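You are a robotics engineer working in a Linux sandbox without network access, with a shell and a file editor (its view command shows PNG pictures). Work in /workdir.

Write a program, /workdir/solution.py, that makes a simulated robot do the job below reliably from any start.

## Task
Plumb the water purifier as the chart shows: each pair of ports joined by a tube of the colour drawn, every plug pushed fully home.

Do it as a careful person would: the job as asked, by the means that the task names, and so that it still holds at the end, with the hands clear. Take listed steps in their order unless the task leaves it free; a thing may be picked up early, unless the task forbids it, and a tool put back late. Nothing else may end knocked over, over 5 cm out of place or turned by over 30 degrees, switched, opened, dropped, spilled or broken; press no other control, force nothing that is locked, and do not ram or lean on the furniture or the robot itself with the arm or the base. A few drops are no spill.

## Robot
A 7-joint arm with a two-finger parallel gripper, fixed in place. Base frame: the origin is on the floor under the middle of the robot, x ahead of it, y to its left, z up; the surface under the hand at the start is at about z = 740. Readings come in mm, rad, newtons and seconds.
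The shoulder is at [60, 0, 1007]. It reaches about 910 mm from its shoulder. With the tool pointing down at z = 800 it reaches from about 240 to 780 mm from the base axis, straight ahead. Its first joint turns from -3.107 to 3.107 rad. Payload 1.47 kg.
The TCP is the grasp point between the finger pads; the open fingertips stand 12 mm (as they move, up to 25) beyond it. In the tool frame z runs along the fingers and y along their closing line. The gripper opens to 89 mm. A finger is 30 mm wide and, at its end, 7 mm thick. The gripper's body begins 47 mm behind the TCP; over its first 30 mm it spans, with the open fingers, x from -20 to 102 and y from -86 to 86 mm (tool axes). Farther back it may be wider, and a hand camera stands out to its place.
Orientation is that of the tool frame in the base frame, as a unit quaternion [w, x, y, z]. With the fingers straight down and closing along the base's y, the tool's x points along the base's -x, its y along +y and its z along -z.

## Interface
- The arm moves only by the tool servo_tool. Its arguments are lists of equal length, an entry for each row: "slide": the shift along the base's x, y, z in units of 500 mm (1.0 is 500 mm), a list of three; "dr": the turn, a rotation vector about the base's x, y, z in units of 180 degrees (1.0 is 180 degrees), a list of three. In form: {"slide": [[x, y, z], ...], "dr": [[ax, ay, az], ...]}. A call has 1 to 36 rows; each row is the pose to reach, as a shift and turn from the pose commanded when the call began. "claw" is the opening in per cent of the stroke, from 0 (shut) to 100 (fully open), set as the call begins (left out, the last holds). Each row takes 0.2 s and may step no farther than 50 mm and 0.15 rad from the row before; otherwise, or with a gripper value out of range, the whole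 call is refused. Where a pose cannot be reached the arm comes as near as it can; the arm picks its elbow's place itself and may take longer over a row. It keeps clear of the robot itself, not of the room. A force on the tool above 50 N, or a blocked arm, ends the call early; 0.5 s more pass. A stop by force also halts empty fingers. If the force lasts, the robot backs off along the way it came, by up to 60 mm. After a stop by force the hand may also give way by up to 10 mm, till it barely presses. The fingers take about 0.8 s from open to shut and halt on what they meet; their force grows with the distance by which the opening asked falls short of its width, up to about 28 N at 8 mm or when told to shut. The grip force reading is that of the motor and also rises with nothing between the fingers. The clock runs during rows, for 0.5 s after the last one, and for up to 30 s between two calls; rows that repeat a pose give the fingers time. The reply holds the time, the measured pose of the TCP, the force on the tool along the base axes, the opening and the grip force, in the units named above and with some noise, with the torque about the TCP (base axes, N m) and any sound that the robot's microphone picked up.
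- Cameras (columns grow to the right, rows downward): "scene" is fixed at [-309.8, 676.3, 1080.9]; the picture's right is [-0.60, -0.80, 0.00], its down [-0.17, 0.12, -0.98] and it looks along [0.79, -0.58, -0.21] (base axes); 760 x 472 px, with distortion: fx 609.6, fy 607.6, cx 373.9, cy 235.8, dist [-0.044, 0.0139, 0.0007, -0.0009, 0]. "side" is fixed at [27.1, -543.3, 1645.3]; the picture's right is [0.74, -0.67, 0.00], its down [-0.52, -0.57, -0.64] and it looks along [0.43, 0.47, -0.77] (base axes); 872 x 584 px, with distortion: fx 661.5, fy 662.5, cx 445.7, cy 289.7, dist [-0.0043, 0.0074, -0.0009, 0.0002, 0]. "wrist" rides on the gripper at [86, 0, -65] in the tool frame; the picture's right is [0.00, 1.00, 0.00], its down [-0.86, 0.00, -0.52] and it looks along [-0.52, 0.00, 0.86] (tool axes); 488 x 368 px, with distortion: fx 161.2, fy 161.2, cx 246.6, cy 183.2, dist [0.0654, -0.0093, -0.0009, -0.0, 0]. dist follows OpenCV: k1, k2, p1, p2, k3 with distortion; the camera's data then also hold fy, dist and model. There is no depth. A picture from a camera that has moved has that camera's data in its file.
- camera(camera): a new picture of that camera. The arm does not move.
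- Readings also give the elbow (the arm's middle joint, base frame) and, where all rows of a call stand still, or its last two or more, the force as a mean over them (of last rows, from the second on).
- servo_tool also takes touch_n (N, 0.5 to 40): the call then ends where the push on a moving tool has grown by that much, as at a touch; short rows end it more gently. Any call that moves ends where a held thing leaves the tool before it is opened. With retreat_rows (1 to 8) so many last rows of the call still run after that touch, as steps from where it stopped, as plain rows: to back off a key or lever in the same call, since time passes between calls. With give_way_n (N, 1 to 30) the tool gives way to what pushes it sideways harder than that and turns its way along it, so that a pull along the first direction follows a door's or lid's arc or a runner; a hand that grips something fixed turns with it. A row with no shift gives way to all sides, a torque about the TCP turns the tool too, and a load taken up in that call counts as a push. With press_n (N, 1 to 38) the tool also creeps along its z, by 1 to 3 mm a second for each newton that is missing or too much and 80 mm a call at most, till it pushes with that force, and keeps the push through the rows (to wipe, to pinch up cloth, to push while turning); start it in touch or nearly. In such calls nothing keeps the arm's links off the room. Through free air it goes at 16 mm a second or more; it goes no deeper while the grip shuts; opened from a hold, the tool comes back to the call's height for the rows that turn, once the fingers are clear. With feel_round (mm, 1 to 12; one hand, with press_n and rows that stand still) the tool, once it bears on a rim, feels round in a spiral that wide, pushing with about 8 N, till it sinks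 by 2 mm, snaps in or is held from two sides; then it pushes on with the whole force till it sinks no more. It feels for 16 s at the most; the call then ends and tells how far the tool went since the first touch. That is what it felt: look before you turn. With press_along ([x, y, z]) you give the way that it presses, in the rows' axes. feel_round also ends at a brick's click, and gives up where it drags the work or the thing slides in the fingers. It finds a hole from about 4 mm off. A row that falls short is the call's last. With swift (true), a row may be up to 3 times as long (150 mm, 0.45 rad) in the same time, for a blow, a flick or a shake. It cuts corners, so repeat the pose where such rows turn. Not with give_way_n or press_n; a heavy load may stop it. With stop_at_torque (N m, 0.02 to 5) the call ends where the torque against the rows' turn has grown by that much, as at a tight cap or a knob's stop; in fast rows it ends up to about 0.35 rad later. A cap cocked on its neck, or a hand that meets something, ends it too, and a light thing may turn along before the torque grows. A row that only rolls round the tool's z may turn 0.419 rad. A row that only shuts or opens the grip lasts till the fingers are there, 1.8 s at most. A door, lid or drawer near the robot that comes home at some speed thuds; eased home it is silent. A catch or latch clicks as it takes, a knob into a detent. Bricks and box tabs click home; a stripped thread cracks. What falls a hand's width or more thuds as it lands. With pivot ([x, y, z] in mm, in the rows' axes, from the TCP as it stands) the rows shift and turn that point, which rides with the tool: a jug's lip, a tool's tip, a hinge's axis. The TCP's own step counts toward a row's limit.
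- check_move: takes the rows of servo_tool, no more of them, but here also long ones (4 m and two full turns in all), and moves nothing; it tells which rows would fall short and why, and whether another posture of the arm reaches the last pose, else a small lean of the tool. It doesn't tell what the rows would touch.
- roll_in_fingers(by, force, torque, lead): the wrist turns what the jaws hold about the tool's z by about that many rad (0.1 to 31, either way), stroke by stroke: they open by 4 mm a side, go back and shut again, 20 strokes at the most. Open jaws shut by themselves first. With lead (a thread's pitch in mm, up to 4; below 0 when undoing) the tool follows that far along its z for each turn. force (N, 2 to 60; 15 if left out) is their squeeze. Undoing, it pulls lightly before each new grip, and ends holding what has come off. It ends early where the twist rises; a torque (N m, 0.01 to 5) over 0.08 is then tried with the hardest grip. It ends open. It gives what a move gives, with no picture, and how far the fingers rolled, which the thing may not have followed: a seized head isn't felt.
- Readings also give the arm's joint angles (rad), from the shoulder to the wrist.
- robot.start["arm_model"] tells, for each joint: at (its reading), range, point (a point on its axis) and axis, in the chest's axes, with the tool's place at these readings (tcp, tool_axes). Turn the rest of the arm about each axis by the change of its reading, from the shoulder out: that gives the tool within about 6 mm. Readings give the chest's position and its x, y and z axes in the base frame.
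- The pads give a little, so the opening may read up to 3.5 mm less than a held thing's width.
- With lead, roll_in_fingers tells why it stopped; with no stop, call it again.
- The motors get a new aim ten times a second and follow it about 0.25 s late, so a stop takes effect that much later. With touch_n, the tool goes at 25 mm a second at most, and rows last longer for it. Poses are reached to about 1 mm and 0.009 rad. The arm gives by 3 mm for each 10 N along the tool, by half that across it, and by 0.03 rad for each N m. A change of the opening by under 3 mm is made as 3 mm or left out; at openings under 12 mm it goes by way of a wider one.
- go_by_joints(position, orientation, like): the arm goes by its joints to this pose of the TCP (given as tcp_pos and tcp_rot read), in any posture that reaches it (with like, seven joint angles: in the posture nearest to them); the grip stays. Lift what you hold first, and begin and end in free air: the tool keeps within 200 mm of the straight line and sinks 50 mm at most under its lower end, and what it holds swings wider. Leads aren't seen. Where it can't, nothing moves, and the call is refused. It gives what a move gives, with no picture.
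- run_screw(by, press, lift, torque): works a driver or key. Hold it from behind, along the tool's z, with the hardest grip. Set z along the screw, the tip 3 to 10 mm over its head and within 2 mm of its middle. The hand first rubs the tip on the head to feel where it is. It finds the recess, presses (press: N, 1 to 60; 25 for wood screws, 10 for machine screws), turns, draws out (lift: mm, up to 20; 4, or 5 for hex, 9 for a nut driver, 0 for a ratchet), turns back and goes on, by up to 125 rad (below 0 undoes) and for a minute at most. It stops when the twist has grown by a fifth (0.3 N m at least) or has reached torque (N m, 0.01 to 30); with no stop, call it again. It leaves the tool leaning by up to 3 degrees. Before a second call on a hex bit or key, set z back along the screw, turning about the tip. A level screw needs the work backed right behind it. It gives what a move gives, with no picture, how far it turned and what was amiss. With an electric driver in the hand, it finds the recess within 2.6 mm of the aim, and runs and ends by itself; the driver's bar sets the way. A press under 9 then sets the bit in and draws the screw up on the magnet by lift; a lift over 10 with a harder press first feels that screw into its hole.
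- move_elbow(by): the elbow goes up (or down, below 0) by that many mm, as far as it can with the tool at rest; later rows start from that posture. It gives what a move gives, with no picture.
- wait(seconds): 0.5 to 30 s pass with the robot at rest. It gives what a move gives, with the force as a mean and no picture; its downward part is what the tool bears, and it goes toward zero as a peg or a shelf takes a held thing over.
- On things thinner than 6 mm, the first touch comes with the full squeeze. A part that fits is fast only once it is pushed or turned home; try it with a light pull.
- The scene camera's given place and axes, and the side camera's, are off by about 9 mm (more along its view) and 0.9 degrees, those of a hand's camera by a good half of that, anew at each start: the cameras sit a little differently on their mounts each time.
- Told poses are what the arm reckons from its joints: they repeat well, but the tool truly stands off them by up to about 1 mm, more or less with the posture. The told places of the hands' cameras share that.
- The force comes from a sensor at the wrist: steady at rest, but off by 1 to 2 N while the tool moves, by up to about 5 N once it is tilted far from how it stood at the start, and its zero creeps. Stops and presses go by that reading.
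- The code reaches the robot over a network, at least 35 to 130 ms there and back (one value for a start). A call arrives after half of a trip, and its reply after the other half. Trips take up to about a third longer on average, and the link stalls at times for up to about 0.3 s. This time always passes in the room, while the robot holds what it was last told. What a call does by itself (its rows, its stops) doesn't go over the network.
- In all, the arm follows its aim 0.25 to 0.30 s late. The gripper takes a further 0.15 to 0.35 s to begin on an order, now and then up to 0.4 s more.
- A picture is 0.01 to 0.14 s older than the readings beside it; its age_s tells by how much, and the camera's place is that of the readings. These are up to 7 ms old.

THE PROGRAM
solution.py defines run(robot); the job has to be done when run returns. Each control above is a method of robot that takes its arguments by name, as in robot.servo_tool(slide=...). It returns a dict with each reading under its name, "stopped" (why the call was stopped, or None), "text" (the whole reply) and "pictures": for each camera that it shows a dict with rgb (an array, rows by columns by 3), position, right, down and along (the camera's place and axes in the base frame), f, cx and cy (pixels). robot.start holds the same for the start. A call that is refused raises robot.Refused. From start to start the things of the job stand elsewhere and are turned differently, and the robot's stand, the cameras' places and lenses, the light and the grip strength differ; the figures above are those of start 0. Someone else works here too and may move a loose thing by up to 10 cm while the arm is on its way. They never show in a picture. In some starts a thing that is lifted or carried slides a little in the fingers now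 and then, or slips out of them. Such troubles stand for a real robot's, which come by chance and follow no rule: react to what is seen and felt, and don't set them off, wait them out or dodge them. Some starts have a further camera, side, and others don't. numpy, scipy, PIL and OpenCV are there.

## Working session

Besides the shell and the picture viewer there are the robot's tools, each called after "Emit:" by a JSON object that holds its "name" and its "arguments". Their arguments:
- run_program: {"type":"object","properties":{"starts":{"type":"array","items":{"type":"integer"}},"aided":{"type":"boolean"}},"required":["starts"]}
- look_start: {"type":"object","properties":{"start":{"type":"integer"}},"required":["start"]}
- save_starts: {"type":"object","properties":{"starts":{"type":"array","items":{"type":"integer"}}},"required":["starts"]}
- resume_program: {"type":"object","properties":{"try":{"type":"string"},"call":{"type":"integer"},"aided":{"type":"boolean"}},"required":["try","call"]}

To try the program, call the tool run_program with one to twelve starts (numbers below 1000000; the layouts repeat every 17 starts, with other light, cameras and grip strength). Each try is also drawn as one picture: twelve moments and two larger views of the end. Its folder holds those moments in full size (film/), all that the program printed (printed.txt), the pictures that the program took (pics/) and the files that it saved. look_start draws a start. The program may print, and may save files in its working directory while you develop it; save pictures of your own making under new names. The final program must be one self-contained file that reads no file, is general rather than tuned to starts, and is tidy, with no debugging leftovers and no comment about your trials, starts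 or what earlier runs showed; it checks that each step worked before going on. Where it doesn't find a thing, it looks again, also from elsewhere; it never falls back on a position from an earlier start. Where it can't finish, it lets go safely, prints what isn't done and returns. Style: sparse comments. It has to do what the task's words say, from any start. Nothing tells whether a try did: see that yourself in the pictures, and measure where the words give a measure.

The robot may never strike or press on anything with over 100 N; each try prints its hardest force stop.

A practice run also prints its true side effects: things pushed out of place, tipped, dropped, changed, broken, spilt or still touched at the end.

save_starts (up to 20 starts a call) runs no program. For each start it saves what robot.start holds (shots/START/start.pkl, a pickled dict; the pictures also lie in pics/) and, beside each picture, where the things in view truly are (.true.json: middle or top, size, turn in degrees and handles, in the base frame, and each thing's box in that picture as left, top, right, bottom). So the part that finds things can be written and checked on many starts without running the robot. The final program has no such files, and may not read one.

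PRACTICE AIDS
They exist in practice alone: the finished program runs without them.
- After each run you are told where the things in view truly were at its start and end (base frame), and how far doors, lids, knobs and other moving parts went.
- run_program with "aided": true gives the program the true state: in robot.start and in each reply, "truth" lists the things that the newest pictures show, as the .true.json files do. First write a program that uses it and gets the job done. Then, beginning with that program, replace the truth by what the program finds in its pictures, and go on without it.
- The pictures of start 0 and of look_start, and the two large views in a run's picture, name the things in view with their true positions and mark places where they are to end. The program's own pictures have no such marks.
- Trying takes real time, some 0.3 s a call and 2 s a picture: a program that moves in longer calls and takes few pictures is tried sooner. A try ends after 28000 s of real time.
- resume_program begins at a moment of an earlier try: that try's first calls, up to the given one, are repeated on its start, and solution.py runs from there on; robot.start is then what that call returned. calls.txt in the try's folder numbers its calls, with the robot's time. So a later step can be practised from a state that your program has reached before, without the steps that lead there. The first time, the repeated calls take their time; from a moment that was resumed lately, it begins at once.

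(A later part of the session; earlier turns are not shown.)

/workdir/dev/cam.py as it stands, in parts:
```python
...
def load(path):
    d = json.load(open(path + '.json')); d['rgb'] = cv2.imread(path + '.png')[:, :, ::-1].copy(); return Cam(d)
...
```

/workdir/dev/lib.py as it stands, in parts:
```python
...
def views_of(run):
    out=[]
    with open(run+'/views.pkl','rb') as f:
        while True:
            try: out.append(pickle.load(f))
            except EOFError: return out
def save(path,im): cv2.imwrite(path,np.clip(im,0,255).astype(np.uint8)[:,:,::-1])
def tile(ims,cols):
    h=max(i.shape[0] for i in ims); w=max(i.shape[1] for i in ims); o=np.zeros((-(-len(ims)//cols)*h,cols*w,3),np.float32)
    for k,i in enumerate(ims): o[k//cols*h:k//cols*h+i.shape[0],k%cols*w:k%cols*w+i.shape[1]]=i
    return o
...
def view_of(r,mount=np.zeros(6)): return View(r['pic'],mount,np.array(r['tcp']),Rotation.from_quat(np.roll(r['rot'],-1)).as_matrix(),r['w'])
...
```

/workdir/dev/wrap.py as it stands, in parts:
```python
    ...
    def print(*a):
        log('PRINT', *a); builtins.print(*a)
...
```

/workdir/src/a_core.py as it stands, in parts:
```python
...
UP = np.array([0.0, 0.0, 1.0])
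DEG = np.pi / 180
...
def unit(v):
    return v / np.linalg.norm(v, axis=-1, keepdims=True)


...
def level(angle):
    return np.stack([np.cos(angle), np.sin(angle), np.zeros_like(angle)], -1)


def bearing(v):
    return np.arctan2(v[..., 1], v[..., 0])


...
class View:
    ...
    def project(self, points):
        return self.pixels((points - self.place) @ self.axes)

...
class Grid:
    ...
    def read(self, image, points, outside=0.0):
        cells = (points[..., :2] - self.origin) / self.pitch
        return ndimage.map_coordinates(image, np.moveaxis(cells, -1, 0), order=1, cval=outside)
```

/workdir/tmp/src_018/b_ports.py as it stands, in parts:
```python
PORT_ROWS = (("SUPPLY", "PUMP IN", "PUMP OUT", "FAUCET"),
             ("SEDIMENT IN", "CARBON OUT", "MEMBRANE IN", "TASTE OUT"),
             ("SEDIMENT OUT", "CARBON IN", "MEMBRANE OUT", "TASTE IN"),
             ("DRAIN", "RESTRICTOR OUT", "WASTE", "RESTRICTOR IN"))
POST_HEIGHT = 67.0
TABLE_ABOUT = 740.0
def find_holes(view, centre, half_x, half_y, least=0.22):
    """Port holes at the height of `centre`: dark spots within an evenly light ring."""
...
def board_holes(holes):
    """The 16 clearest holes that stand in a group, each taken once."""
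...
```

```bash
cd /workdir && sed -n 330,610p src/e_job.py; cat dev/build.sh dev/wrap.py dev/wrap_survey.py dev/dbg.py dev/lib.py dev/fake.py
```

```text
            if arm.snaps > snaps or (arm.force - free)[2] < -1.5:
                return True
        return False

    def seat(self, name, grip):
        """Feels for the port's mouth with the held plug, which may have tipped in the fingers."""
        arm, heading, snaps = self.arm, self.arm.pose[3], self.arm.snaps
        for aside in (0, 0, 2, -2):
            tip, hole = self.sight(self.ports[name], grip)
            rim = 0.5
            for ahead in (-0.7, -3, 1.7, -5.5, -8, 4):
                spot = hole + ahead * level(heading) + aside * level(heading + np.pi / 2)
                aim = pose_with(tip, spot, heading, UPRIGHT, heading)
                self.go(arm.route(shifted(aim, 5 * UP)))
                free = arm.force
                arm.follow(arm.route(shifted(aim, -7 * UP), step=2), touch_n=4)
                depth = aim[2] - arm.tcp[2]
                if depth < rim + 1.5:
                    rim = min(rim, depth)
                    self.go(arm.route(shifted(arm.pose, 4 * UP)))
                elif self.press_in(free):
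                    self.plugged[name] = heading
                    self.home |= {name} if arm.snaps > snaps else set()
                    return
                else:
                    self.go(arm.route(np.r_[arm.pose[:2], aim[2] + 14, aim[3:]]))
                    tip, hole = self.sight(self.ports[name], grip)
            self.go(arm.route(shifted(aim, 14 * UP - ahead * level(heading))))
        raise Setback("the plug did not go in")

    def pushing_pose(self, name):
        return pose_with(PUSHER, self.ports[name] + (SLEEVE + 9) * UP, self.plugged[name], PUSH_TILT, self.plugged[name])

    def push_home(self, name):
        """Closes round the tube and pushes on the plug's shoulder until the plug snaps home."""
        arm, start, snaps = self.arm, self.pushing_pose(name), self.arm.snaps
        for attempt in range(3):
            arm.rest(1, claw=claw_for(26))
            arm.sync()
            arm.move(shifted(arm.pose, 3 * UP), shifted(start, 2 * attempt * UP))
            arm.rest(1, claw=0)
            if arm.width < 2.5:
                del self.plugged[name]
                raise Setback("the plug is not in its port")
            if arm.width > 9:
                continue
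            for force, rows in ((22, 7), (31, 4), (38, 6)):
                if arm.snaps == snaps:
                    arm.rest(rows, press_n=force, press_along=DOWN, give_way_n=1)
            for _ in range(5):
                if arm.snaps == snaps and 25 < arm.force[2] < 47:
                    arm.follow([shifted(arm.pose, np.r_[0.1 * arm.force[:2], -1.3])] * 2)
            arm.rest(5, press_n=3, press_along=DOWN, give_way_n=1)
            if arm.snaps > snaps:
                self.home.add(name)
                return

    def finish_plug(self, name):
        arm = self.arm
        if name not in self.home:
            self.push_home(name)
        arm.rest(1, claw=claw_for(30))
        arm.sync()
        arm.move(shifted(arm.pose, 22 * UP + 32 * level(arm.pose[3])))

    def push_again(self, name):
        self.travel(shifted(self.pushing_pose(name), 15 * UP + 45 * level(self.plugged[name])), claw=claw_for(30))
        self.finish_plug(name)

    def first_plug(self, plan):
        link = plan.link
        self.misses.append(plan.centre)
        self.travel(self.hover(plan.grip), claw=claw_for(plan.opening))
        found, way = self.find_again(COLOURS.index(link[0]), plan.centre, plan.stem)
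        grip = pose_with(TABLE_GRIP, found, plan.grip[3] + bearing(way) - bearing(plan.stem), SLANT, plan.grip[3])
        path = sum(self.carry_path(grip, self.ports[link[1]], plan.heading), [])
        if not self.in_reach([grip] + path):
            raise Setback("the arm cannot follow the way to the port")
        self.close_on(grip, plan.opening, 11, 16.5)
        try:
            self.go(path)
            self.seat(link[1], TABLE_GRIP)
        except Setback:
            self.back_along([shifted(grip, 6 * UP)] + path)
            raise
        self.misses.pop()
        self.begun.append(link)
        self.finish_plug(link[1])

    def back_along(self, path):
        """Takes a plug that is still in the fingers back to where it came from."""
        if self.arm.width > 2.5:
            nearest = np.argmin(np.linalg.norm((np.array(path) - self.arm.pose) * [1, 1, 1, 200, 200], axis=1))
            self.arm.move(*path[nearest::-1])

    # The second plug

    def find_free_end(self, link):
        """The free plug of a standing tube, and how well it was seen. White is ignored against the cartridges."""
        port, outward, best = self.ports[link[1]], self.plugged[link[1]] + np.pi, (None, None, 0)
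        for turn, beyond, above, tilt in ((0, 100, 310, 16), (0, 260, 230, -10), (180, 100, 310, 16), (90, 130, 270, 10),
                                          (-90, 130, 270, 10)):
            heading = outward + turn * DEG
            pose = self.posture.tucked(pose_with(CAMERA, port + beyond * level(heading) + above * UP, heading, tilt * DEG))
            if self.posture.ease(pose) > 0.1 and self.room.gap([pose], hand_points(89)) > 20:
                self.travel(pose, claw=100)
                self.straighten()
                view = self.look()
                view.blank(view.maps[COLOURS.index("white")], self.room.cartridges)
                best = max(best, standing_tube([view], COLOURS.index(link[0]), port, self.misses), key=lambda fit: fit[2])
                if best[2] > 2.3:
                    break
        return best

    def air_grip(self, port, centre, stem, near=None):
        heading = bearing(stem + 0.6 * stem[2] ** 2 * level(bearing(centre - port)))
        return pose_with(AIR_GRIP, centre, heading, SLANT + np.arctan2(stem[2], stem @ level(heading)), near)

    def stereo_views(self, grip):
        """Two poses that show the plug which `grip` would take, from its tube's side and from across."""
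        places = point_of(grip, [AIR_GRIP + along * HELD_STEM + off * HELD_DEPTH for along, off in ((-142, 156), (-35, 170))])
        return [max((pose_with(CAMERA, place, grip[3], grip[4] + lean * DEG, grip[3]) for lean in (0, 15, -8)),
                    key=lambda pose: min(self.posture.ease(pose), 0.3)) for place in places]

    def lead_in(self, start, grip):
        return self.posture.through([start, np.r_[point_of(grip, 25 * HELD_DEPTH), grip[3:]], grip], step=25)

    def arch_path(self, grip, first, second, heading):
        """Swings the held plug round the first port and over, stem down, to above the second."""
        start = point_of(grip, AIR_GRIP)
        swing = wrap(bearing(second - first) - bearing(start - first))
        near = pose_with(AIR_GRIP, second + (TO_TIP + 14) * UP, heading, UPRIGHT, heading)
        limit = max(620, *(np.linalg.norm(self.posture.stretch(pose)) for pose in (grip, near)))
        count = int(max(12, np.hypot(heading - grip[3], UPRIGHT - grip[4]) / 0.11, abs(swing) / 0.1))
        corners = [grip]
        for u in np.arange(1, count + 1) / count:
            radius = span(start - first) + (span(second - first) - span(start - first)) * u
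            at = first + radius * level(bearing(start - first) + swing * u)
            at[2] = start[2] + (second[2] + 100 - start[2]) * u + 45 * np.sin(np.pi * u)
            angles = grip[3:] + (near[3:] - grip[3:]) * u
            corners.append(self.posture.tucked(pose_with(AIR_GRIP, at, *angles, angles[0]), limit))
        return self.posture.through(corners + [near], step=25)

    def plan_arch(self, link, joints, lead):
        """The cost and the path to the second port that twists the tube least and keeps clear of the others."""
        grip, first, second = lead[-1], self.ports[link[1]], self.ports[link[2]]
        untwisted = grip[3] + 2 * wrap(bearing(second - first) - bearing(point_of(grip, AIR_GRIP) - first))
        options, best = [], (np.inf, None)
        for heading in bearing(second) + np.arange(-165, 166, 15) * DEG:
            over_own = max(0, np.cos(heading - bearing(first - second)) - 0.1)
            options.append((8 * (heading - untwisted) ** 2 + 60 * over_own + self.crowding(second, heading, AIR_GRIP), heading))
        if self.room.gap(lead, hand_points(50)) > 4 and self.posture.along(joints, lead, self.room) > 0:
            for cost, heading in sorted(options):
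                if cost < min(best[0], 200):
                    path = self.arch_path(grip, first, second, heading)
                    slack = self.posture.along(joints, lead + path, self.room)
                    if slack > 0 and self.room.gap(path, hand_points(14)) > 4:
                        best = min(best, (cost + 40 * max(0, 0.15 - slack), path), key=lambda plan: plan[0])
        return best

    def second_cost(self, link, centre, stem):
        """What it will cost to take a free plug from this place to its port."""
        grip = self.air_grip(self.ports[link[1]], centre, stem)
        views = self.stereo_views(grip)
        joints = self.posture.upright(views[0])
        if joints is None:
            return np.inf
        return self.plan_arch(link, joints, between(*views) + self.lead_in(views[1], grip))[0]

    def steer(self, name, start):
        """With the shut fingers, pushes a standing tube round its port from the bearing `start` to its due side."""
        port, goal = self.ports[name], self.plugged[name] + np.pi
        turn = wrap(goal - start)
        bearings = start + np.sign(turn) * np.arange(-35 * DEG, abs(turn), 8 * DEG)
        for tilt in (0, 20, -20):
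            path = [pose_with(FINGERTIP, port + 90 * level(b) + 58 * UP, bearing(port), tilt * DEG) for b in bearings]
            if min(map(self.posture.ease, path)) > 0.1 and self.room.gap(path, hand_points(0)) > 8:
                self.travel(self.posture.tucked(shifted(path[0], 80 * UP)), claw=0)
                self.arm.move(*path, path[-1], touch_n=10)
                self.arm.rest(15)
                return self.rise()

    def second_plug(self, link):
        arm, colour, first = self.arm, COLOURS.index(link[0]), self.ports[link[1]]
        centre, stem, value = self.find_free_end(link)
        if value < 1.7:
            for start in (10, -10):
                self.steer(link[1], self.plugged[link[1]] + start * DEG)
            raise Setback("the tube's free end was not found")
        astray = abs(wrap(bearing(first - centre) - self.plugged[link[1]])) > 20 * DEG
        if astray and (self.tries[link] % 3 == 0 or self.second_cost(link, centre, stem) > 80):
            self.steer(link[1], bearing(centre - first))
            raise Setback("the tube's free end had swung out of reach")
        self.misses.append(centre)
        views = []
        for k in range(2):
            pose = self.stereo_views(self.air_grip(first, centre, stem, arm.pose[3] if views else None))[k]
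            if views:
                self.go(arm.route(pose))
            else:
                self.travel(pose)
                self.straighten(always=True)
            views.append(self.look(0.8))
            centre, stem, clarity = hanging_plug(views, colour, first, centre, stem)
            if clarity < 0.9:
                raise Setback("the free plug was not seen clearly")
        grip = self.air_grip(first, centre, stem, arm.pose[3])
        lead = self.lead_in(arm.pose, grip)
        _, path = self.plan_arch(link, self.joints(), lead)
        if not path:
            raise Setback("no way to bend the tube to its second port")
        self.go(lead, claw=claw_for(50))
        arm.rest(1, claw=0)
        if not 11 < arm.width < 16.5:
            raise Setback(f"the fingers closed to {arm.width:.0f} mm")
        self.misses.pop()
        try:
            self.go(path)
            self.seat(link[2], AIR_GRIP)
        except Setback:
            self.back_along([grip] + path)
            raise
        self.finish_plug(link[2])

    # The whole job

    def recover(self, setback):
        print("retrying:", setback)
        self.arm.sync()
        self.arm.rest(1, claw=claw_for(max(32, self.arm.width)))
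        self.arm.move(shifted(self.arm.pose, 25 * axes_of(*self.arm.pose[3:]) @ HELD_DEPTH))
        self.rise()

    def fetch(self, side):
        tubes = self.view_side(side, (self.tries[side] - 1) // 2)
        tube, plan = self.choose(tubes)
        if plan:
            self.tries.update(link for link in LINKS if plan.link[1] in link)
            self.first_plug(plan)
            self.tries[side] = self.tries[plan.link] = 0
        elif tube:
            self.lay_out(tube, [other for other in tubes if other is not tube])

    def steps(self):
        """What remains to be done, as (rank, method, argument): begun work first, unless it keeps failing."""
        self.begun = [link for link in self.begun if link[1] in self.plugged]
        self.todo = [link for link in LINKS if not set(link) & set(self.plugged)]
        self.room.set_arches([link for link in self.begun if link[2] in self.plugged])
        steps = [(2 * self.tries[name] - 4, self.push_again, name) for name in self.plugged if name not in self.home]
        steps += [(self.tries[link] - 5, self.second_plug, link) for link in self.begun if link[2] not in self.plugged]
        sides = [self.side_of(self.ports[link[1]]) for link in self.todo]
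        if sides:
            steps += [(self.tries[side] / 2 + 1.2 * (side != sides[0]) + 2 * (side not in sides), self.fetch, side)
                      for side in (-1, 1)]
        return [step for step in steps if step[0] < 6]

    def work(self):
        while steps := self.steps():
            _, method, argument = min(steps, key=lambda step: step[0])
            self.tries[argument] += 1
            try:
                method(argument)
            except Setback as setback:
                self.recover(setback)
        self.rise()
        for link in LINKS:
            if not set(link[1:]) <= self.home:
                print("not done: the {} tube from {} to {}".format(*link))


def run(robot):
    try:
        job = Job(robot)
    except Setback as setback:
        print("nothing is done:", setback)
    else:
        job.work()
#!/bin/bash
# usage: dev/build.sh LIMIT  (dev build)   |  dev/build.sh final
cd /workdir
if [ "$1" = final ]; then cat src/*.py > solution.py; else (cat src/*.py dev/dbg.py; echo "LIMIT=${1:-8}"; cat ${2:-dev/wrap.py}) > solution.py; fi
python -m py_compile solution.py && echo built

def run(robot):
    import traceback
    global print
    robot = Spy(robot)
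    def print(*a):
        log('PRINT', *a); builtins.print(*a)
    t0 = time.process_time()
    try:
        job = Job(robot)
        pickle.dump((job.ports, job.arm.mount), open('ports.pkl', 'wb'))
        def logged(name, tell):
            f = getattr(job, name)
            def g(*a):
                log(tell(*a), 'cpu', round(time.process_time() - t0)); return f(*a)
            setattr(job, name, g)
        logged('first_plug', lambda p: f'PLUMB {p.link} cost {p.cost:.0f} at {np.round(p.centre)} grip {p.grip[3]/DEG:.0f} heading {p.heading/DEG:.0f}')
        logged('second_plug', lambda l: f'SECOND {l}')
        logged('push_again', lambda n: f'AGAIN {n}')
        logged('steer', lambda n, b: f'STEER {n} {b/DEG:.0f}')
        logged('lay_out', lambda t, o: f'LAYOUT {COLOURS[t.colour]} {np.round(t.plugs[:, :2]).tolist()}')
        logged('choose', lambda T: 'CHOOSE ' + ' '.join(f'{COLOURS[t.colour]}({t.covered:.1f})' for t in T))
        steps = job.steps
        job.steps = lambda: [] if len(job.home) >= 2 * LIMIT or robot.last['t'] > 1500 else steps()
        job.work()
    except Exception:
        print(traceback.format_exc())
    log('END cpu', round(time.process_time() - t0), 't', robot.last['t'])

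def run(robot):
    import traceback
    robot = Spy(robot)
    try:
        job = Job(robot)
        pickle.dump((job.ports, job.arm.mount), open('ports.pkl', 'wb'))
        for side in (-1, 1):
            T = job.view_side(side, 0)
            print(side, ' '.join(f'{COLOURS[t.colour]}({t.score:.1f})' for t in T))
    except Exception:
        print(traceback.format_exc())
import builtins, pickle, time
def log(*a):
    with open('log.txt','a') as f: builtins.print(*a,file=f)
STD=['t','tcp_pos','tcp_rot','force','mean force','wrist_torque','gripper_width','finger_force','joint angles','elbow',"joints allow a turn about the tool's z of",'chest position','chest axes','stops so far']
class Spy:
    def __init__(s, robot):
        s.r=robot; s.start=robot.start; s.Refused=robot.Refused; s.n=0; s.last=robot.start; s.pics=[]
        import sys; s.sys=sys
    def where(s):
        f=s.sys._getframe(2); names=[]
        while f and f.f_code.co_name!='run':
            if f.f_code.co_name not in ('follow','move','hurry','rest','look','<lambda>','call','<listcomp>'): names.append(f.f_code.co_name)
            f=f.f_back
        return names[0] if names else ''
    def __getattr__(s, name):
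        def call(**kw):
            s.n+=1; w=s.where()
            try: o=getattr(s.r,name)(**kw)
            except s.Refused as e:
                log(s.n,w,name,'REFUSED',e); raise
            if name=='camera':
                d=dict(o['pictures'][kw['camera']]); d['rgb']=np.array(d['rgb'],np.uint8)
                rec=dict(n=s.n,tag=w,pic=d,tcp=s.last['tcp_pos'],rot=s.last['tcp_rot'],w=s.last['gripper_width'],truth=o.get('truth'),t=s.last['t'])
                with open('views.pkl','ab') as f: pickle.dump(rec,f)
                log(s.n,w,'pic')
            elif name=='check_move': log(s.n,w,'check',o['text'][:300].replace('\n',' | '))
            else:
                s.last=o
                log(s.n,w,name[:5],len(kw.get('slide',[])),{k:v for k,v in kw.items() if k not in('slide','dr','press_along','swift','position','orientation','like')} or '','t',o['t'],np.round(o['tcp_pos'],1).tolist(),'F',o['force'],'w',o['gripper_width'],'q',np.round(o['joint angles'],2).tolist(),*[l[:110] for l in o['text'].split('\n') if l.split(':')[0] not in STD])
            return o
        return call

def _traced(f):
    def g(*a, **k):
        o = f(*a, **k); log('   ', f.__name__, *[np.round(x, 2).tolist() for x in (o if isinstance(o, tuple) else [o])]); return o
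    return g
for _n in ('standing_tube', 'hanging_plug', 'held_plug', 'hole_beside', 'lying_plug'): globals()[_n] = _traced(globals()[_n])
import glob,pickle,os,sys
for f in sorted(glob.glob('/workdir/src/*.py')): exec(compile(open(f).read(),f,'exec'))
def views_of(run):
    out=[]
    with open(run+'/views.pkl','rb') as f:
        while True:
            try: out.append(pickle.load(f))
            except EOFError: return out
def save(path,im): cv2.imwrite(path,np.clip(im,0,255).astype(np.uint8)[:,:,::-1])
def tile(ims,cols):
    h=max(i.shape[0] for i in ims); w=max(i.shape[1] for i in ims); o=np.zeros((-(-len(ims)//cols)*h,cols*w,3),np.float32)
    for k,i in enumerate(ims): o[k//cols*h:k//cols*h+i.shape[0],k%cols*w:k%cols*w+i.shape[1]]=i
    return o
np.set_printoptions(suppress=True,precision=2,linewidth=200)
def view_of(r,mount=np.zeros(6)): return View(r['pic'],mount,np.array(r['tcp']),Rotation.from_quat(np.roll(r['rot'],-1)).as_matrix(),r['w'])
def draw(v,tubes,k=1.6,rows=250):
    im=cv2.resize(v.rgb[:rows],None,fx=k,fy=k,interpolation=cv2.INTER_CUBIC); P=lambda p:((v.project(p)+.5)*k*8-4).astype(np.int32)
    for t in tubes:
        cv2.polylines(im,[P(t.curve)],False,(0,255,0),1,cv2.LINE_8,3)
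        for c,s in zip(t.plugs,t.stems): cv2.polylines(im,[P(np.array([c-13*s,c+28*s]))],False,(255,0,255),1,cv2.LINE_8,3)
        cv2.putText(im,'%s %.1f'%(COLOURS[t.colour][:3],t.score),tuple(P(t.curve[7])//8),0,.45,(0,0,0))
    return im
# offline stand-in for the robot: kinematics only, to exercise the planner
exec(open('/workdir/dev/lib.py').read())
import time
def offline_job(r):
    L=views_of(r); s=int(r.split('start')[1])%17; start=pickle.load(open(f'/workdir/shots/{s}/start.pkl','rb'))
    class R:
        Refused=KeyError
        def check_move(s,**k): return dict(text='ok')
    R.start=start
    j=Job.__new__(Job); j.robot=R(); j.arm=Arm(j.robot); j.posture=Posture(start)
    S=[l for l in L if l['tag']=='survey']
    if os.path.exists(r+'/ports.pkl'): ports,mount=pickle.load(open(r+'/ports.pkl','rb'))[:2]
    V=[view_of(l,mount) for l in S]; j.ports=ports; j.arm.mount=mount
    j.room,j.palette=Room(ports),Palette(V,ports)
    for v in V: v.maps=j.palette.maps(v,0.3); j.room.take_in(v)
    j.height=j.room.centre[2]+165; j.todo=list(LINKS); j.misses=[]; j.tries=collections.Counter(); j.begun=[]; j.plugged={}; j.home=set()
    return j,L,V
def put(j,pose):
    j.arm.pose=np.array(pose); j.arm.commanded=axes_of(*pose[3:]); j.arm.reply=dict(j.arm.reply); j.arm.reply['joint angles']=j.posture.upright(pose)
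```

```bash
cd /workdir && cat > tmp/v1.py <<'EOF'
exec(open('/workdir/dev/lib.py').read())
for run in sys.argv[1:]:
    L=views_of(run); print(run,len(L))
    ims=[]
    holes=np.zeros((0,4))
    spots = [np.array([x, y, TABLE_ABOUT + POST_HEIGHT]) for x, y in ((490, 30), (490, 220), (490, -180), (600, 30))]
    for a,l in enumerate(L[:8]):
        spot = spots[a % 4]
        if len(holes) > 5:
            spot = holes[:, :3].mean(0) + 45 * level(2.4 * a)
        v=view_of(l)
        h=find_holes(v,spot,330,480,least=0.28)
        holes=board_holes(np.vstack([holes,h]))
        print(a,len(h),len(holes))
        if a in (0,7): print(h[np.argsort(-h[:,3])].round(2))
        im=cv2.resize(v.rgb,None,fx=1.5,fy=1.5,interpolation=cv2.INTER_CUBIC)
        for p in h: cv2.circle(im,tuple(((v.project(p[:3])+.5)*1.5).astype(int)),7,(255,0,255),1)
        ims.append(im)
    print(holes.round(2))
    save('tmp/%s.png'%run[-2:],tile([ims[0],ims[1],ims[2],ims[7]],2))
EOF
python tmp/v1.py runs/020_start38 runs/020_start39
```

```text
runs/020_start38 8
0 14 14
[[ 643.98  186.27  807.      0.48]
 [ 558.25  125.59  807.      0.46]
 [ 538.22 -157.88  807.      0.46]
 [ 579.67  190.71  807.      0.45]
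 [ 626.72  120.71  807.      0.45]
 [ 609.85 -117.87  807.      0.45]
 [ 611.73 -189.96  807.      0.44]
 [ 541.48 -113.    807.      0.44]
 [ 480.56 -180.4   807.      0.43]
 [ 473.07 -107.91  807.      0.42]
 [ 404.6  -102.76  807.      0.42]
 [ 490.04  130.34  807.      0.42]
 [ 478.19  197.85  807.      0.42]
 [ 399.47 -174.32  807.      0.36]]
1 14 14
2 14 14
3 13 14
4 14 14
5 11 14
6 14 14
7 14 14
[[ 626.96  118.95  807.      0.49]
 [ 609.99 -119.18  807.      0.46]
 [ 558.69  123.74  807.      0.46]
 [ 579.95  188.75  807.      0.46]
 [ 611.88 -191.23  807.      0.45]
 [ 644.27  184.13  807.      0.45]
 [ 490.44  128.49  807.      0.41]
 [ 480.96 -181.6   807.      0.41]
 [ 541.56 -114.32  807.      0.41]
 [ 538.4  -159.33  807.      0.41]
 [ 478.74  195.87  807.      0.39]
 [ 473.4  -109.45  807.      0.38]
 [ 399.77 -175.54  807.      0.36]
 [ 754.21  -63.95  807.      0.33]]
[[ 626.96  118.95  807.      0.49]
 [ 579.62  189.67  807.      0.48]
 [ 558.3   124.51  807.      0.48]
 [ 643.98  186.27  807.      0.48]
 [ 610.44 -119.51  807.      0.47]
 [ 538.14 -158.22  807.      0.46]
 [ 611.88 -191.23  807.      0.45]
 [ 541.57 -112.78  807.      0.44]
 [ 490.04  129.41  807.      0.43]
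 [ 480.56 -180.4   807.      0.43]
 [ 473.07 -107.91  807.      0.42]
 [ 404.6  -102.76  807.      0.42]
 [ 478.19  197.85  807.      0.42]
 [ 401.16 -175.5   807.      0.39]]
runs/020_start39 8
0 13 13
[[ 585.98  -33.13  807.      0.72]
 [ 590.35  205.83  807.      0.72]
 [ 539.41  273.69  807.      0.68]
 [ 604.3   273.08  807.      0.68]
 [ 521.68  206.56  807.      0.68]
 [ 517.91  -32.    807.      0.67]
 [ 591.57 -103.72  807.      0.66]
 [ 450.21  -30.95  807.      0.66]
 [ 517.37  -76.55  807.      0.62]
 [ 461.91 -101.49  807.      0.61]
 [ 381.74 -100.18  807.      0.61]
 [ 453.    207.44  807.      0.56]
 [ 437.51  274.79  807.      0.41]]
1 15 15
2 13 15
3 15 15
4 15 15
5 13 15
6 15 15
7 15 15
[[ 589.81  206.12  807.      0.71]
 [ 585.36  -32.81  807.      0.71]
 [ 538.85  274.09  807.      0.69]
 [ 517.38  -31.72  807.      0.69]
 [ 603.97  273.37  807.      0.69]
 [ 590.83 -103.32  807.      0.68]
 [ 521.18  206.86  807.      0.67]
 [ 449.52  -30.64  807.      0.67]
 [ 381.8   -29.68  807.      0.66]
 [ 516.72  -76.25  807.      0.65]
 [ 461.05 -101.22  807.      0.64]
 [ 381.13  -99.92  807.      0.64]
 [ 452.59  207.74  807.      0.6 ]
 [ 436.63  275.1   807.      0.52]
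 [ 384.04  208.36  807.      0.29]]
[[ 585.98  -33.13  807.      0.72]
 [ 590.35  205.83  807.      0.72]
 [ 604.14  273.67  807.      0.71]
 [ 516.76  -30.52  807.      0.7 ]
 [ 520.75  207.34  807.      0.7 ]
 [ 539.35  274.61  807.      0.69]
 [ 590.83 -103.32  807.      0.68]
 [ 450.42  -31.09  807.      0.68]
 [ 517.32  -73.47  807.      0.67]
 [ 381.8   -29.68  807.      0.66]
 [ 452.2   208.25  807.      0.66]
 [ 462.04 -101.71  807.      0.65]
 [ 381.13  -99.92  807.      0.64]
 [ 436.55  275.58  807.      0.62]
 [ 383.95  209.    807.      0.32]]
```

View /workdir/tmp/38.png

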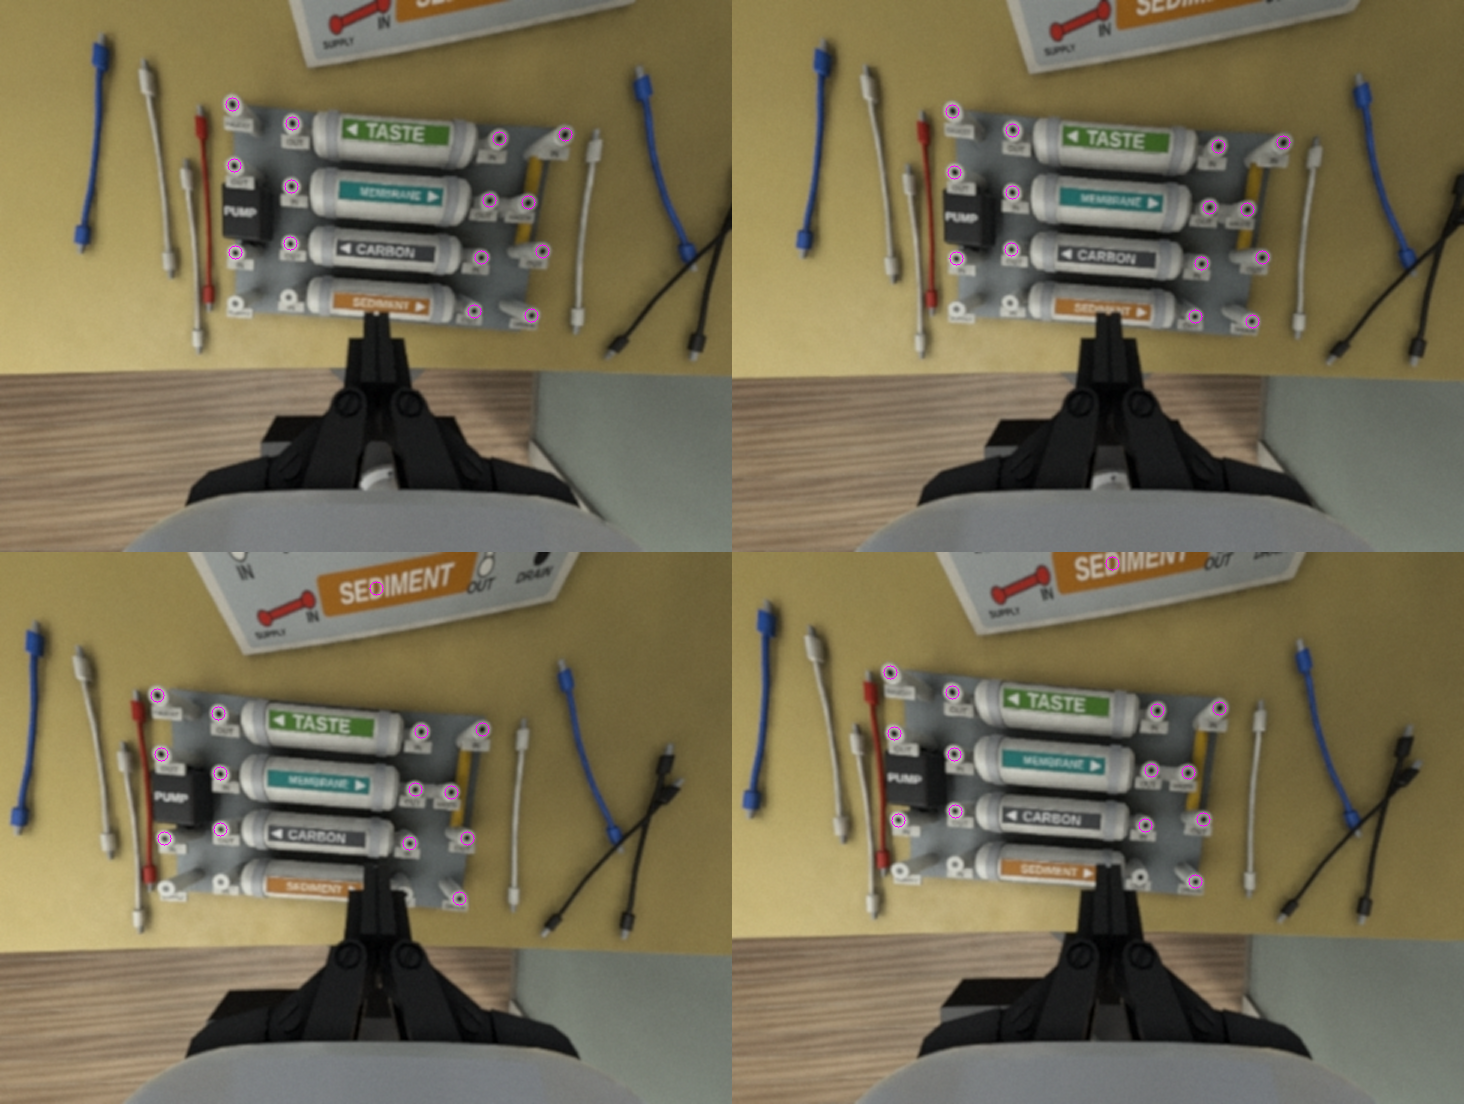

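View /workdir/tmp/39.png

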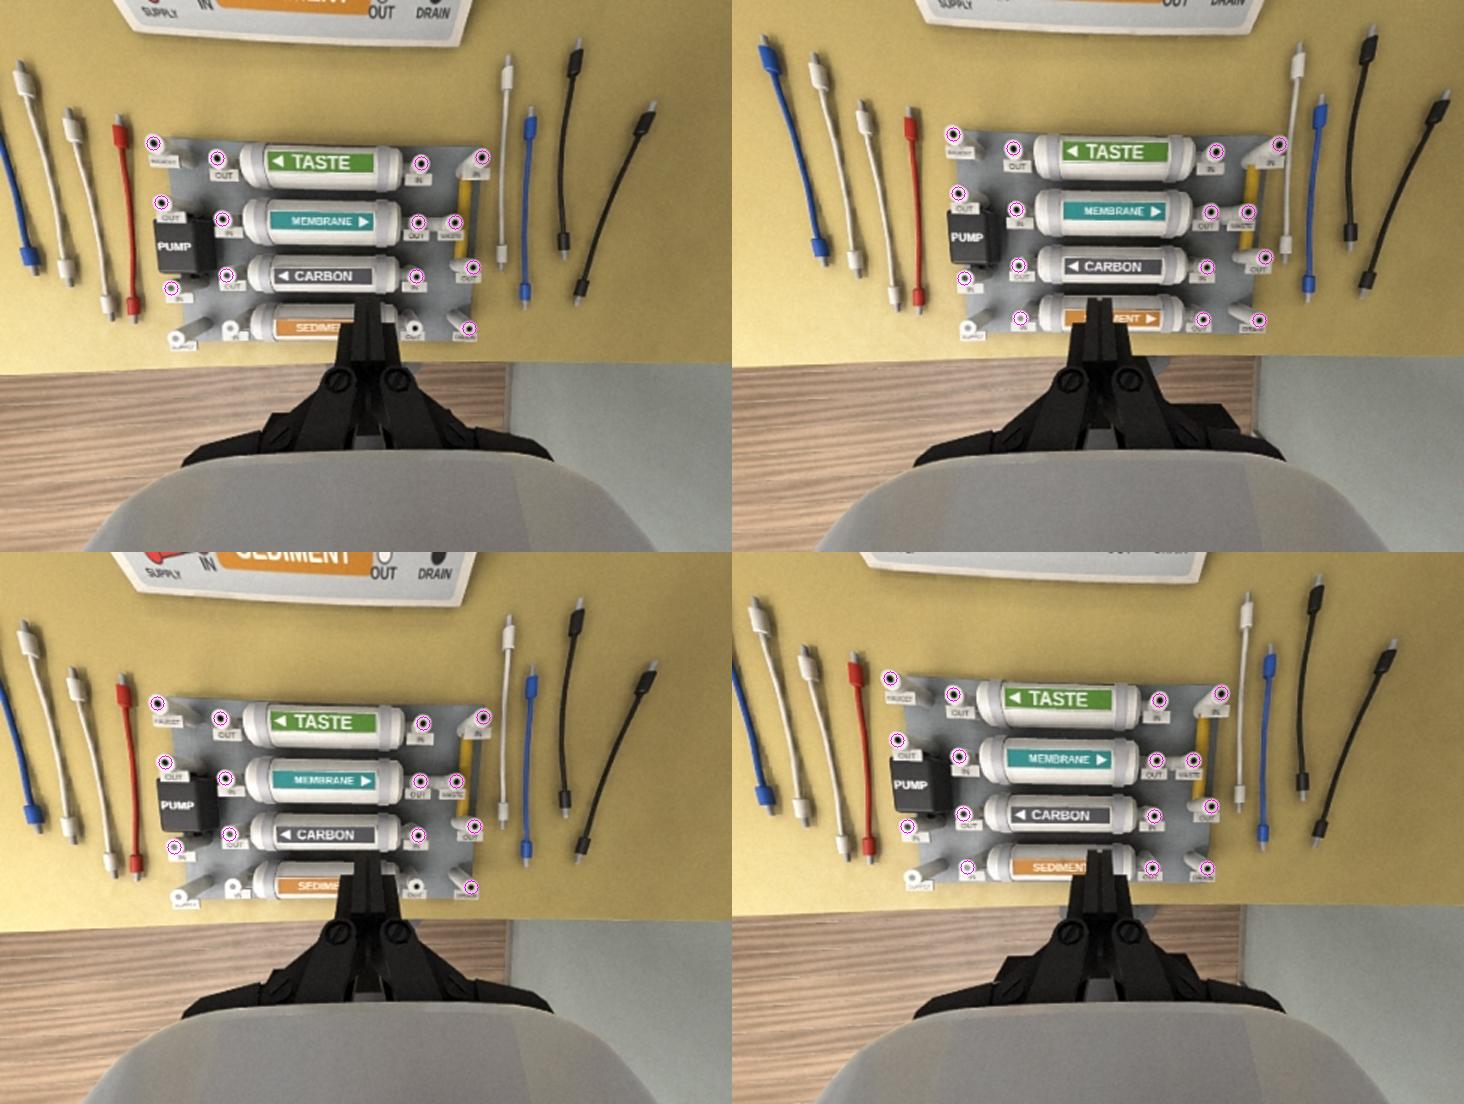

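```bash
cd /workdir && cat > tmp/v2.py <<'EOF'
exec(open('/workdir/dev/lib.py').read())
names=sum(PORT_ROWS,())
print(names)
for f in sorted(glob.glob('runs/0[12]*_start*/ports.pkl')):
    if '017_' in f or '018_' in f: continue
    ports=pickle.load(open(f,'rb'))[0]
    P=np.array([ports[n] for n in names]); c=P[4:12].mean(0)
    ahead = unit(ports["TASTE OUT"] + ports["TASTE IN"] - ports["SEDIMENT IN"] - ports["SEDIMENT OUT"]); left=np.cross(UP,ahead)
    Q=(P-c)@np.array([ahead,left]).T
    print(f[5:16],int(f.split('start')[1].split('/')[0])%17,c.round(0),round(bearing(ahead)/DEG),' '.join('%d,%d'%tuple(q) for q in Q.round()))
EOF
python tmp/v2.py
cat > tmp/v3.py <<'EOF'
exec(open('/workdir/dev/lib.py').read())
for run in sorted(glob.glob('runs/020_start*')+glob.glob('runs/016_start*')+glob.glob('runs/019_start*')):
    L=views_of(run)
    v=view_of(L[0]); h=find_holes(v,np.array([490,30,807.]),330,480,least=0.05)
    h=h[np.argsort(-h[:,3])]
    print(run,len([l for l in L if l['tag']=='survey']),h[:22,3].round(2))
EOF
python tmp/v3.py
```

```text
('SUPPLY', 'PUMP IN', 'PUMP OUT', 'FAUCET', 'SEDIMENT IN', 'CARBON OUT', 'MEMBRANE IN', 'TASTE OUT', 'SEDIMENT OUT', 'CARBON IN', 'MEMBRANE OUT', 'TASTE IN', 'DRAIN', 'RESTRICTOR OUT', 'WASTE', 'RESTRICTOR IN')
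016_start18 1 [375. 110. 807.] -4 -118,190 -52,190 52,190 118,190 -105,122 -35,122 35,122 105,122 -105,-122 -35,-122 35,-122 105,-122 -105,-195 -22,-195 35,-168 112,-195
016_start20 3 [527. -46. 807.] 2 -118,190 -52,190 52,190 118,190 -105,122 -35,122 35,122 105,122 -105,-122 -35,-122 35,-122 105,-122 -105,-195 -22,-195 35,-168 112,-195
016_start26 9 [555. -38. 806.] 2 -118,190 -52,190 52,190 118,190 -105,122 -35,122 35,122 105,122 -105,-122 -35,-122 35,-122 105,-122 -105,-195 -22,-195 35,-168 112,-195
016_start29 12 [582.  90. 807.] 4 -118,190 -52,190 52,190 118,190 -105,122 -35,122 35,122 105,122 -105,-122 -35,-122 35,-122 105,-122 -105,-195 -22,-195 35,-168 112,-195
016_start31 14 [516.  52. 807.] 4 -118,190 -52,190 52,190 118,190 -105,122 -35,122 35,122 105,122 -105,-122 -35,-122 35,-122 105,-122 -105,-195 -22,-195 35,-168 112,-195
016_start32 15 [470.  33. 807.] -2 -118,190 -52,190 52,190 118,190 -105,122 -35,122 35,122 105,122 -105,-122 -35,-122 35,-122 105,-122 -105,-195 -22,-195 35,-168 112,-195
019_start35 1 [376. 111. 807.] -4 -118,190 -52,190 52,190 118,190 -105,122 -35,122 35,122 105,122 -105,-122 -35,-122 35,-122 105,-122 -105,-195 -22,-195 35,-168 112,-195
019_start37 3 [529. -48. 807.] 2 -118,190 -52,190 52,190 118,190 -105,122 -35,122 35,122 105,122 -105,-122 -35,-122 35,-122 105,-122 -105,-195 -22,-195 35,-168 112,-195
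019_start43 9 [557. -38. 806.] 2 -118,191 -52,191 52,191 118,191 -105,122 -35,122 35,122 105,122 -105,-122 -35,-122 35,-122 105,-122 -106,-195 -23,-195 34,-168 111,-196
019_start46 12 [584.  88. 807.] 4 -118,190 -52,190 52,190 118,190 -105,122 -35,122 35,122 105,122 -105,-122 -35,-122 35,-122 105,-122 -105,-195 -22,-195 35,-168 112,-195
020_start34 0 [442.  14. 807.] -1 -118,190 -52,190 52,190 118,190 -105,122 -35,122 35,122 105,122 -105,-122 -35,-122 35,-122 105,-122 -105,-195 -22,-195 35,-168 112,-195
020_start36 2 [376. 135. 806.] 5 -118,190 -52,190 52,190 118,190 -105,122 -35,122 35,122 105,122 -105,-122 -35,-122 35,-122 105,-122 -105,-195 -22,-195 35,-168 112,-195
020_start40 6 [446. 161. 807.] -2 -118,190 -52,190 52,190 118,190 -105,122 -35,122 35,122 105,122 -105,-122 -35,-122 35,-122 105,-122 -105,-195 -22,-195 35,-168 112,-195
020_start41 7 [477.  -4. 807.] -3 -118,190 -52,190 52,190 118,190 -105,122 -35,122 35,122 105,122 -105,-122 -35,-122 35,-122 105,-122 -105,-195 -22,-195 35,-168 112,-195
020_start42 8 [494.  42. 806.] 1 -118,190 -52,190 52,190 118,190 -105,122 -35,122 35,122 105,122 -105,-122 -35,-122 35,-122 105,-122 -105,-195 -22,-195 35,-168 112,-195
020_start44 10 [516. 159. 807.] -1 -118,190 -52,190 52,190 118,190 -105,122 -35,122 35,122 105,122 -105,-122 -35,-122 35,-122 105,-122 -105,-195 -22,-195 35,-168 112,-195
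020_start45 11 [458.  79. 807.] -1 -118,190 -52,190 52,190 118,190 -105,122 -35,122 35,122 105,122 -105,-122 -35,-122 35,-122 105,-122 -105,-195 -22,-195 35,-168 112,-195
020_start47 13 [373. -11. 807.] 3 -118,190 -52,190 52,190 118,190 -105,122 -35,122 35,122 105,122 -105,-122 -35,-122 35,-122 105,-122 -105,-195 -22,-195 35,-168 112,-195
020_start50 16 [576.   4. 807.] 4 -118,190 -52,190 52,190 118,190 -105,122 -35,122 35,122 105,122 -106,-122 -35,-122 35,-122 105,-122 -106,-195 -22,-195 35,-168 112,-195
runs/016_start18 10 [0.64 0.63 0.62 0.58 0.58 0.54 0.54 0.48 0.31 0.3  0.28 0.27 0.26 0.19 0.11 0.11 0.09 0.08 0.08 0.08 0.07 0.07]
runs/016_start20 10 [0.74 0.74 0.73 0.72 0.72 0.71 0.71 0.7  0.66 0.66 0.65 0.62 0.55 0.53 0.51 0.22 0.12 0.12 0.09 0.08 0.08 0.06]
runs/016_start26 9 [0.62 0.61 0.61 0.61 0.61 0.6  0.6  0.6  0.59 0.58 0.58 0.56 0.54 0.53 0.52 0.41 0.11 0.09 0.08 0.07]
runs/016_start29 9 [0.44 0.42 0.42 0.42 0.41 0.41 0.41 0.4  0.4  0.38 0.37 0.36 0.35 0.34 0.34 0.33 0.08 0.07 0.06]
runs/016_start31 9 [0.42 0.41 0.4  0.4  0.4  0.39 0.39 0.39 0.39 0.38 0.38 0.35 0.34 0.34 0.32 0.3  0.12 0.11 0.09 0.07 0.06 0.06]
runs/016_start32 9 [0.75 0.74 0.74 0.74 0.74 0.74 0.73 0.73 0.72 0.72 0.71 0.68 0.67 0.48 0.45 0.34 0.22 0.12 0.12 0.11 0.11 0.11]
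runs/019_start35 13 [0.59 0.59 0.59 0.56 0.55 0.53 0.52 0.52 0.4  0.38 0.24 0.18 0.18 0.17 0.14 0.13 0.12 0.1  0.1  0.09 0.06 0.06]
runs/019_start37 10 [0.75 0.75 0.73 0.72 0.72 0.72 0.71 0.71 0.71 0.69 0.68 0.62 0.6  0.59 0.48 0.15 0.13 0.12 0.1  0.08 0.07 0.06]
runs/019_start43 9 [0.48 0.48 0.48 0.47 0.47 0.47 0.47 0.47 0.47 0.46 0.44 0.44 0.42 0.41 0.37 0.35 0.14 0.13 0.07 0.06 0.05]
runs/019_start46 9 [0.47 0.46 0.46 0.44 0.43 0.43 0.43 0.43 0.43 0.42 0.42 0.42 0.41 0.38 0.38 0.34 0.07 0.07 0.06 0.06 0.06]
runs/020_start34 9 [0.58 0.57 0.57 0.57 0.56 0.56 0.55 0.55 0.54 0.54 0.54 0.52 0.47 0.47 0.46 0.39 0.32 0.17 0.15 0.11 0.05 0.05]
runs/020_start36 11 [0.61 0.59 0.59 0.59 0.58 0.58 0.55 0.53 0.49 0.48 0.47 0.44 0.42 0.4  0.19 0.13 0.12 0.11 0.1  0.09 0.09 0.08]
runs/020_start38 8 [0.48 0.46 0.46 0.45 0.45 0.45 0.44 0.44 0.43 0.42 0.42 0.42 0.42 0.36 0.26 0.26 0.12 0.1  0.08 0.06 0.06 0.06]
runs/020_start39 8 [0.72 0.72 0.68 0.68 0.68 0.67 0.66 0.66 0.62 0.61 0.61 0.56 0.41 0.26 0.23 0.12 0.12 0.09 0.09 0.08 0.07 0.06]
runs/020_start40 10 [0.71 0.71 0.7  0.7  0.7  0.69 0.68 0.68 0.68 0.4  0.32 0.3  0.28 0.25 0.17 0.15 0.09 0.09 0.08 0.07 0.07 0.07]
runs/020_start41 9 [0.5  0.49 0.49 0.49 0.49 0.48 0.48 0.48 0.48 0.48 0.47 0.45 0.45 0.43 0.34 0.33 0.21 0.09 0.09 0.07 0.06 0.06]
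runs/020_start42 9 [0.74 0.74 0.73 0.73 0.72 0.72 0.72 0.71 0.7  0.69 0.69 0.68 0.62 0.48 0.39 0.3  0.18 0.16 0.15 0.12 0.11 0.1 ]
runs/020_start44 10 [0.55 0.54 0.53 0.52 0.51 0.51 0.51 0.49 0.49 0.49 0.49 0.48 0.47 0.34 0.32 0.21 0.13 0.12 0.07 0.07 0.07]
runs/020_start45 10 [0.68 0.66 0.65 0.65 0.65 0.64 0.63 0.63 0.62 0.61 0.59 0.57 0.44 0.41 0.35 0.3  0.11 0.11 0.08 0.08 0.07 0.07]
runs/020_start47 10 [0.7  0.69 0.68 0.68 0.68 0.68 0.67 0.65 0.64 0.63 0.51 0.51 0.5  0.46 0.11 0.11 0.09 0.07 0.07 0.05]
runs/020_start50 9 [0.49 0.48 0.47 0.47 0.47 0.47 0.45 0.45 0.44 0.43 0.43 0.43 0.43 0.42 0.39 0.38 0.12 0.12 0.07 0.07 0.06 0.05]
```

```bash
cd /workdir && cat > tmp/v2.py <<'EOF'
exec(open('/workdir/dev/lib.py').read())
names=sum(PORT_ROWS,()); A=[]
for f in sorted(glob.glob('runs/0[12]*_start*/ports.pkl')):
    if '017_' in f or '018_' in f: continue
    ports,m=pickle.load(open(f,'rb'))[:2]
    P=np.array([ports[n] for n in names]); c=P[4:12].mean(0)
    ahead = unit(ports["TASTE OUT"] + ports["TASTE IN"] - ports["SEDIMENT IN"] - ports["SEDIMENT OUT"]); left=np.cross(UP,ahead)
    A.append((P-c)@np.array([ahead,left]).T)
A=np.array(A); print(np.c_[np.median(A,0),A.std(0)])
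EOF
python tmp/v2.py; cp -r src tmp/src_020
```

```text
[[-117.92  190.      0.18    0.21]
 [ -51.92  190.06    0.14    0.17]
 [  52.02  190.06    0.16    0.18]
 [ 117.9   189.97    0.2     0.21]
 [-105.03  121.97    0.11    0.07]
 [ -34.94  122.02    0.12    0.1 ]
 [  35.11  122.      0.14    0.08]
 [ 105.07  121.97    0.17    0.1 ]
 [-105.06 -121.99    0.23    0.07]
 [ -35.06 -121.97    0.15    0.1 ]
 [  34.94 -121.99    0.12    0.1 ]
 [ 105.   -122.01    0.19    0.09]
 [-105.14 -194.94    0.22    0.16]
 [ -22.15 -194.99    0.17    0.16]
 [  34.87 -167.92    0.15    0.14]
 [ 111.79 -195.      0.26    0.24]]
```

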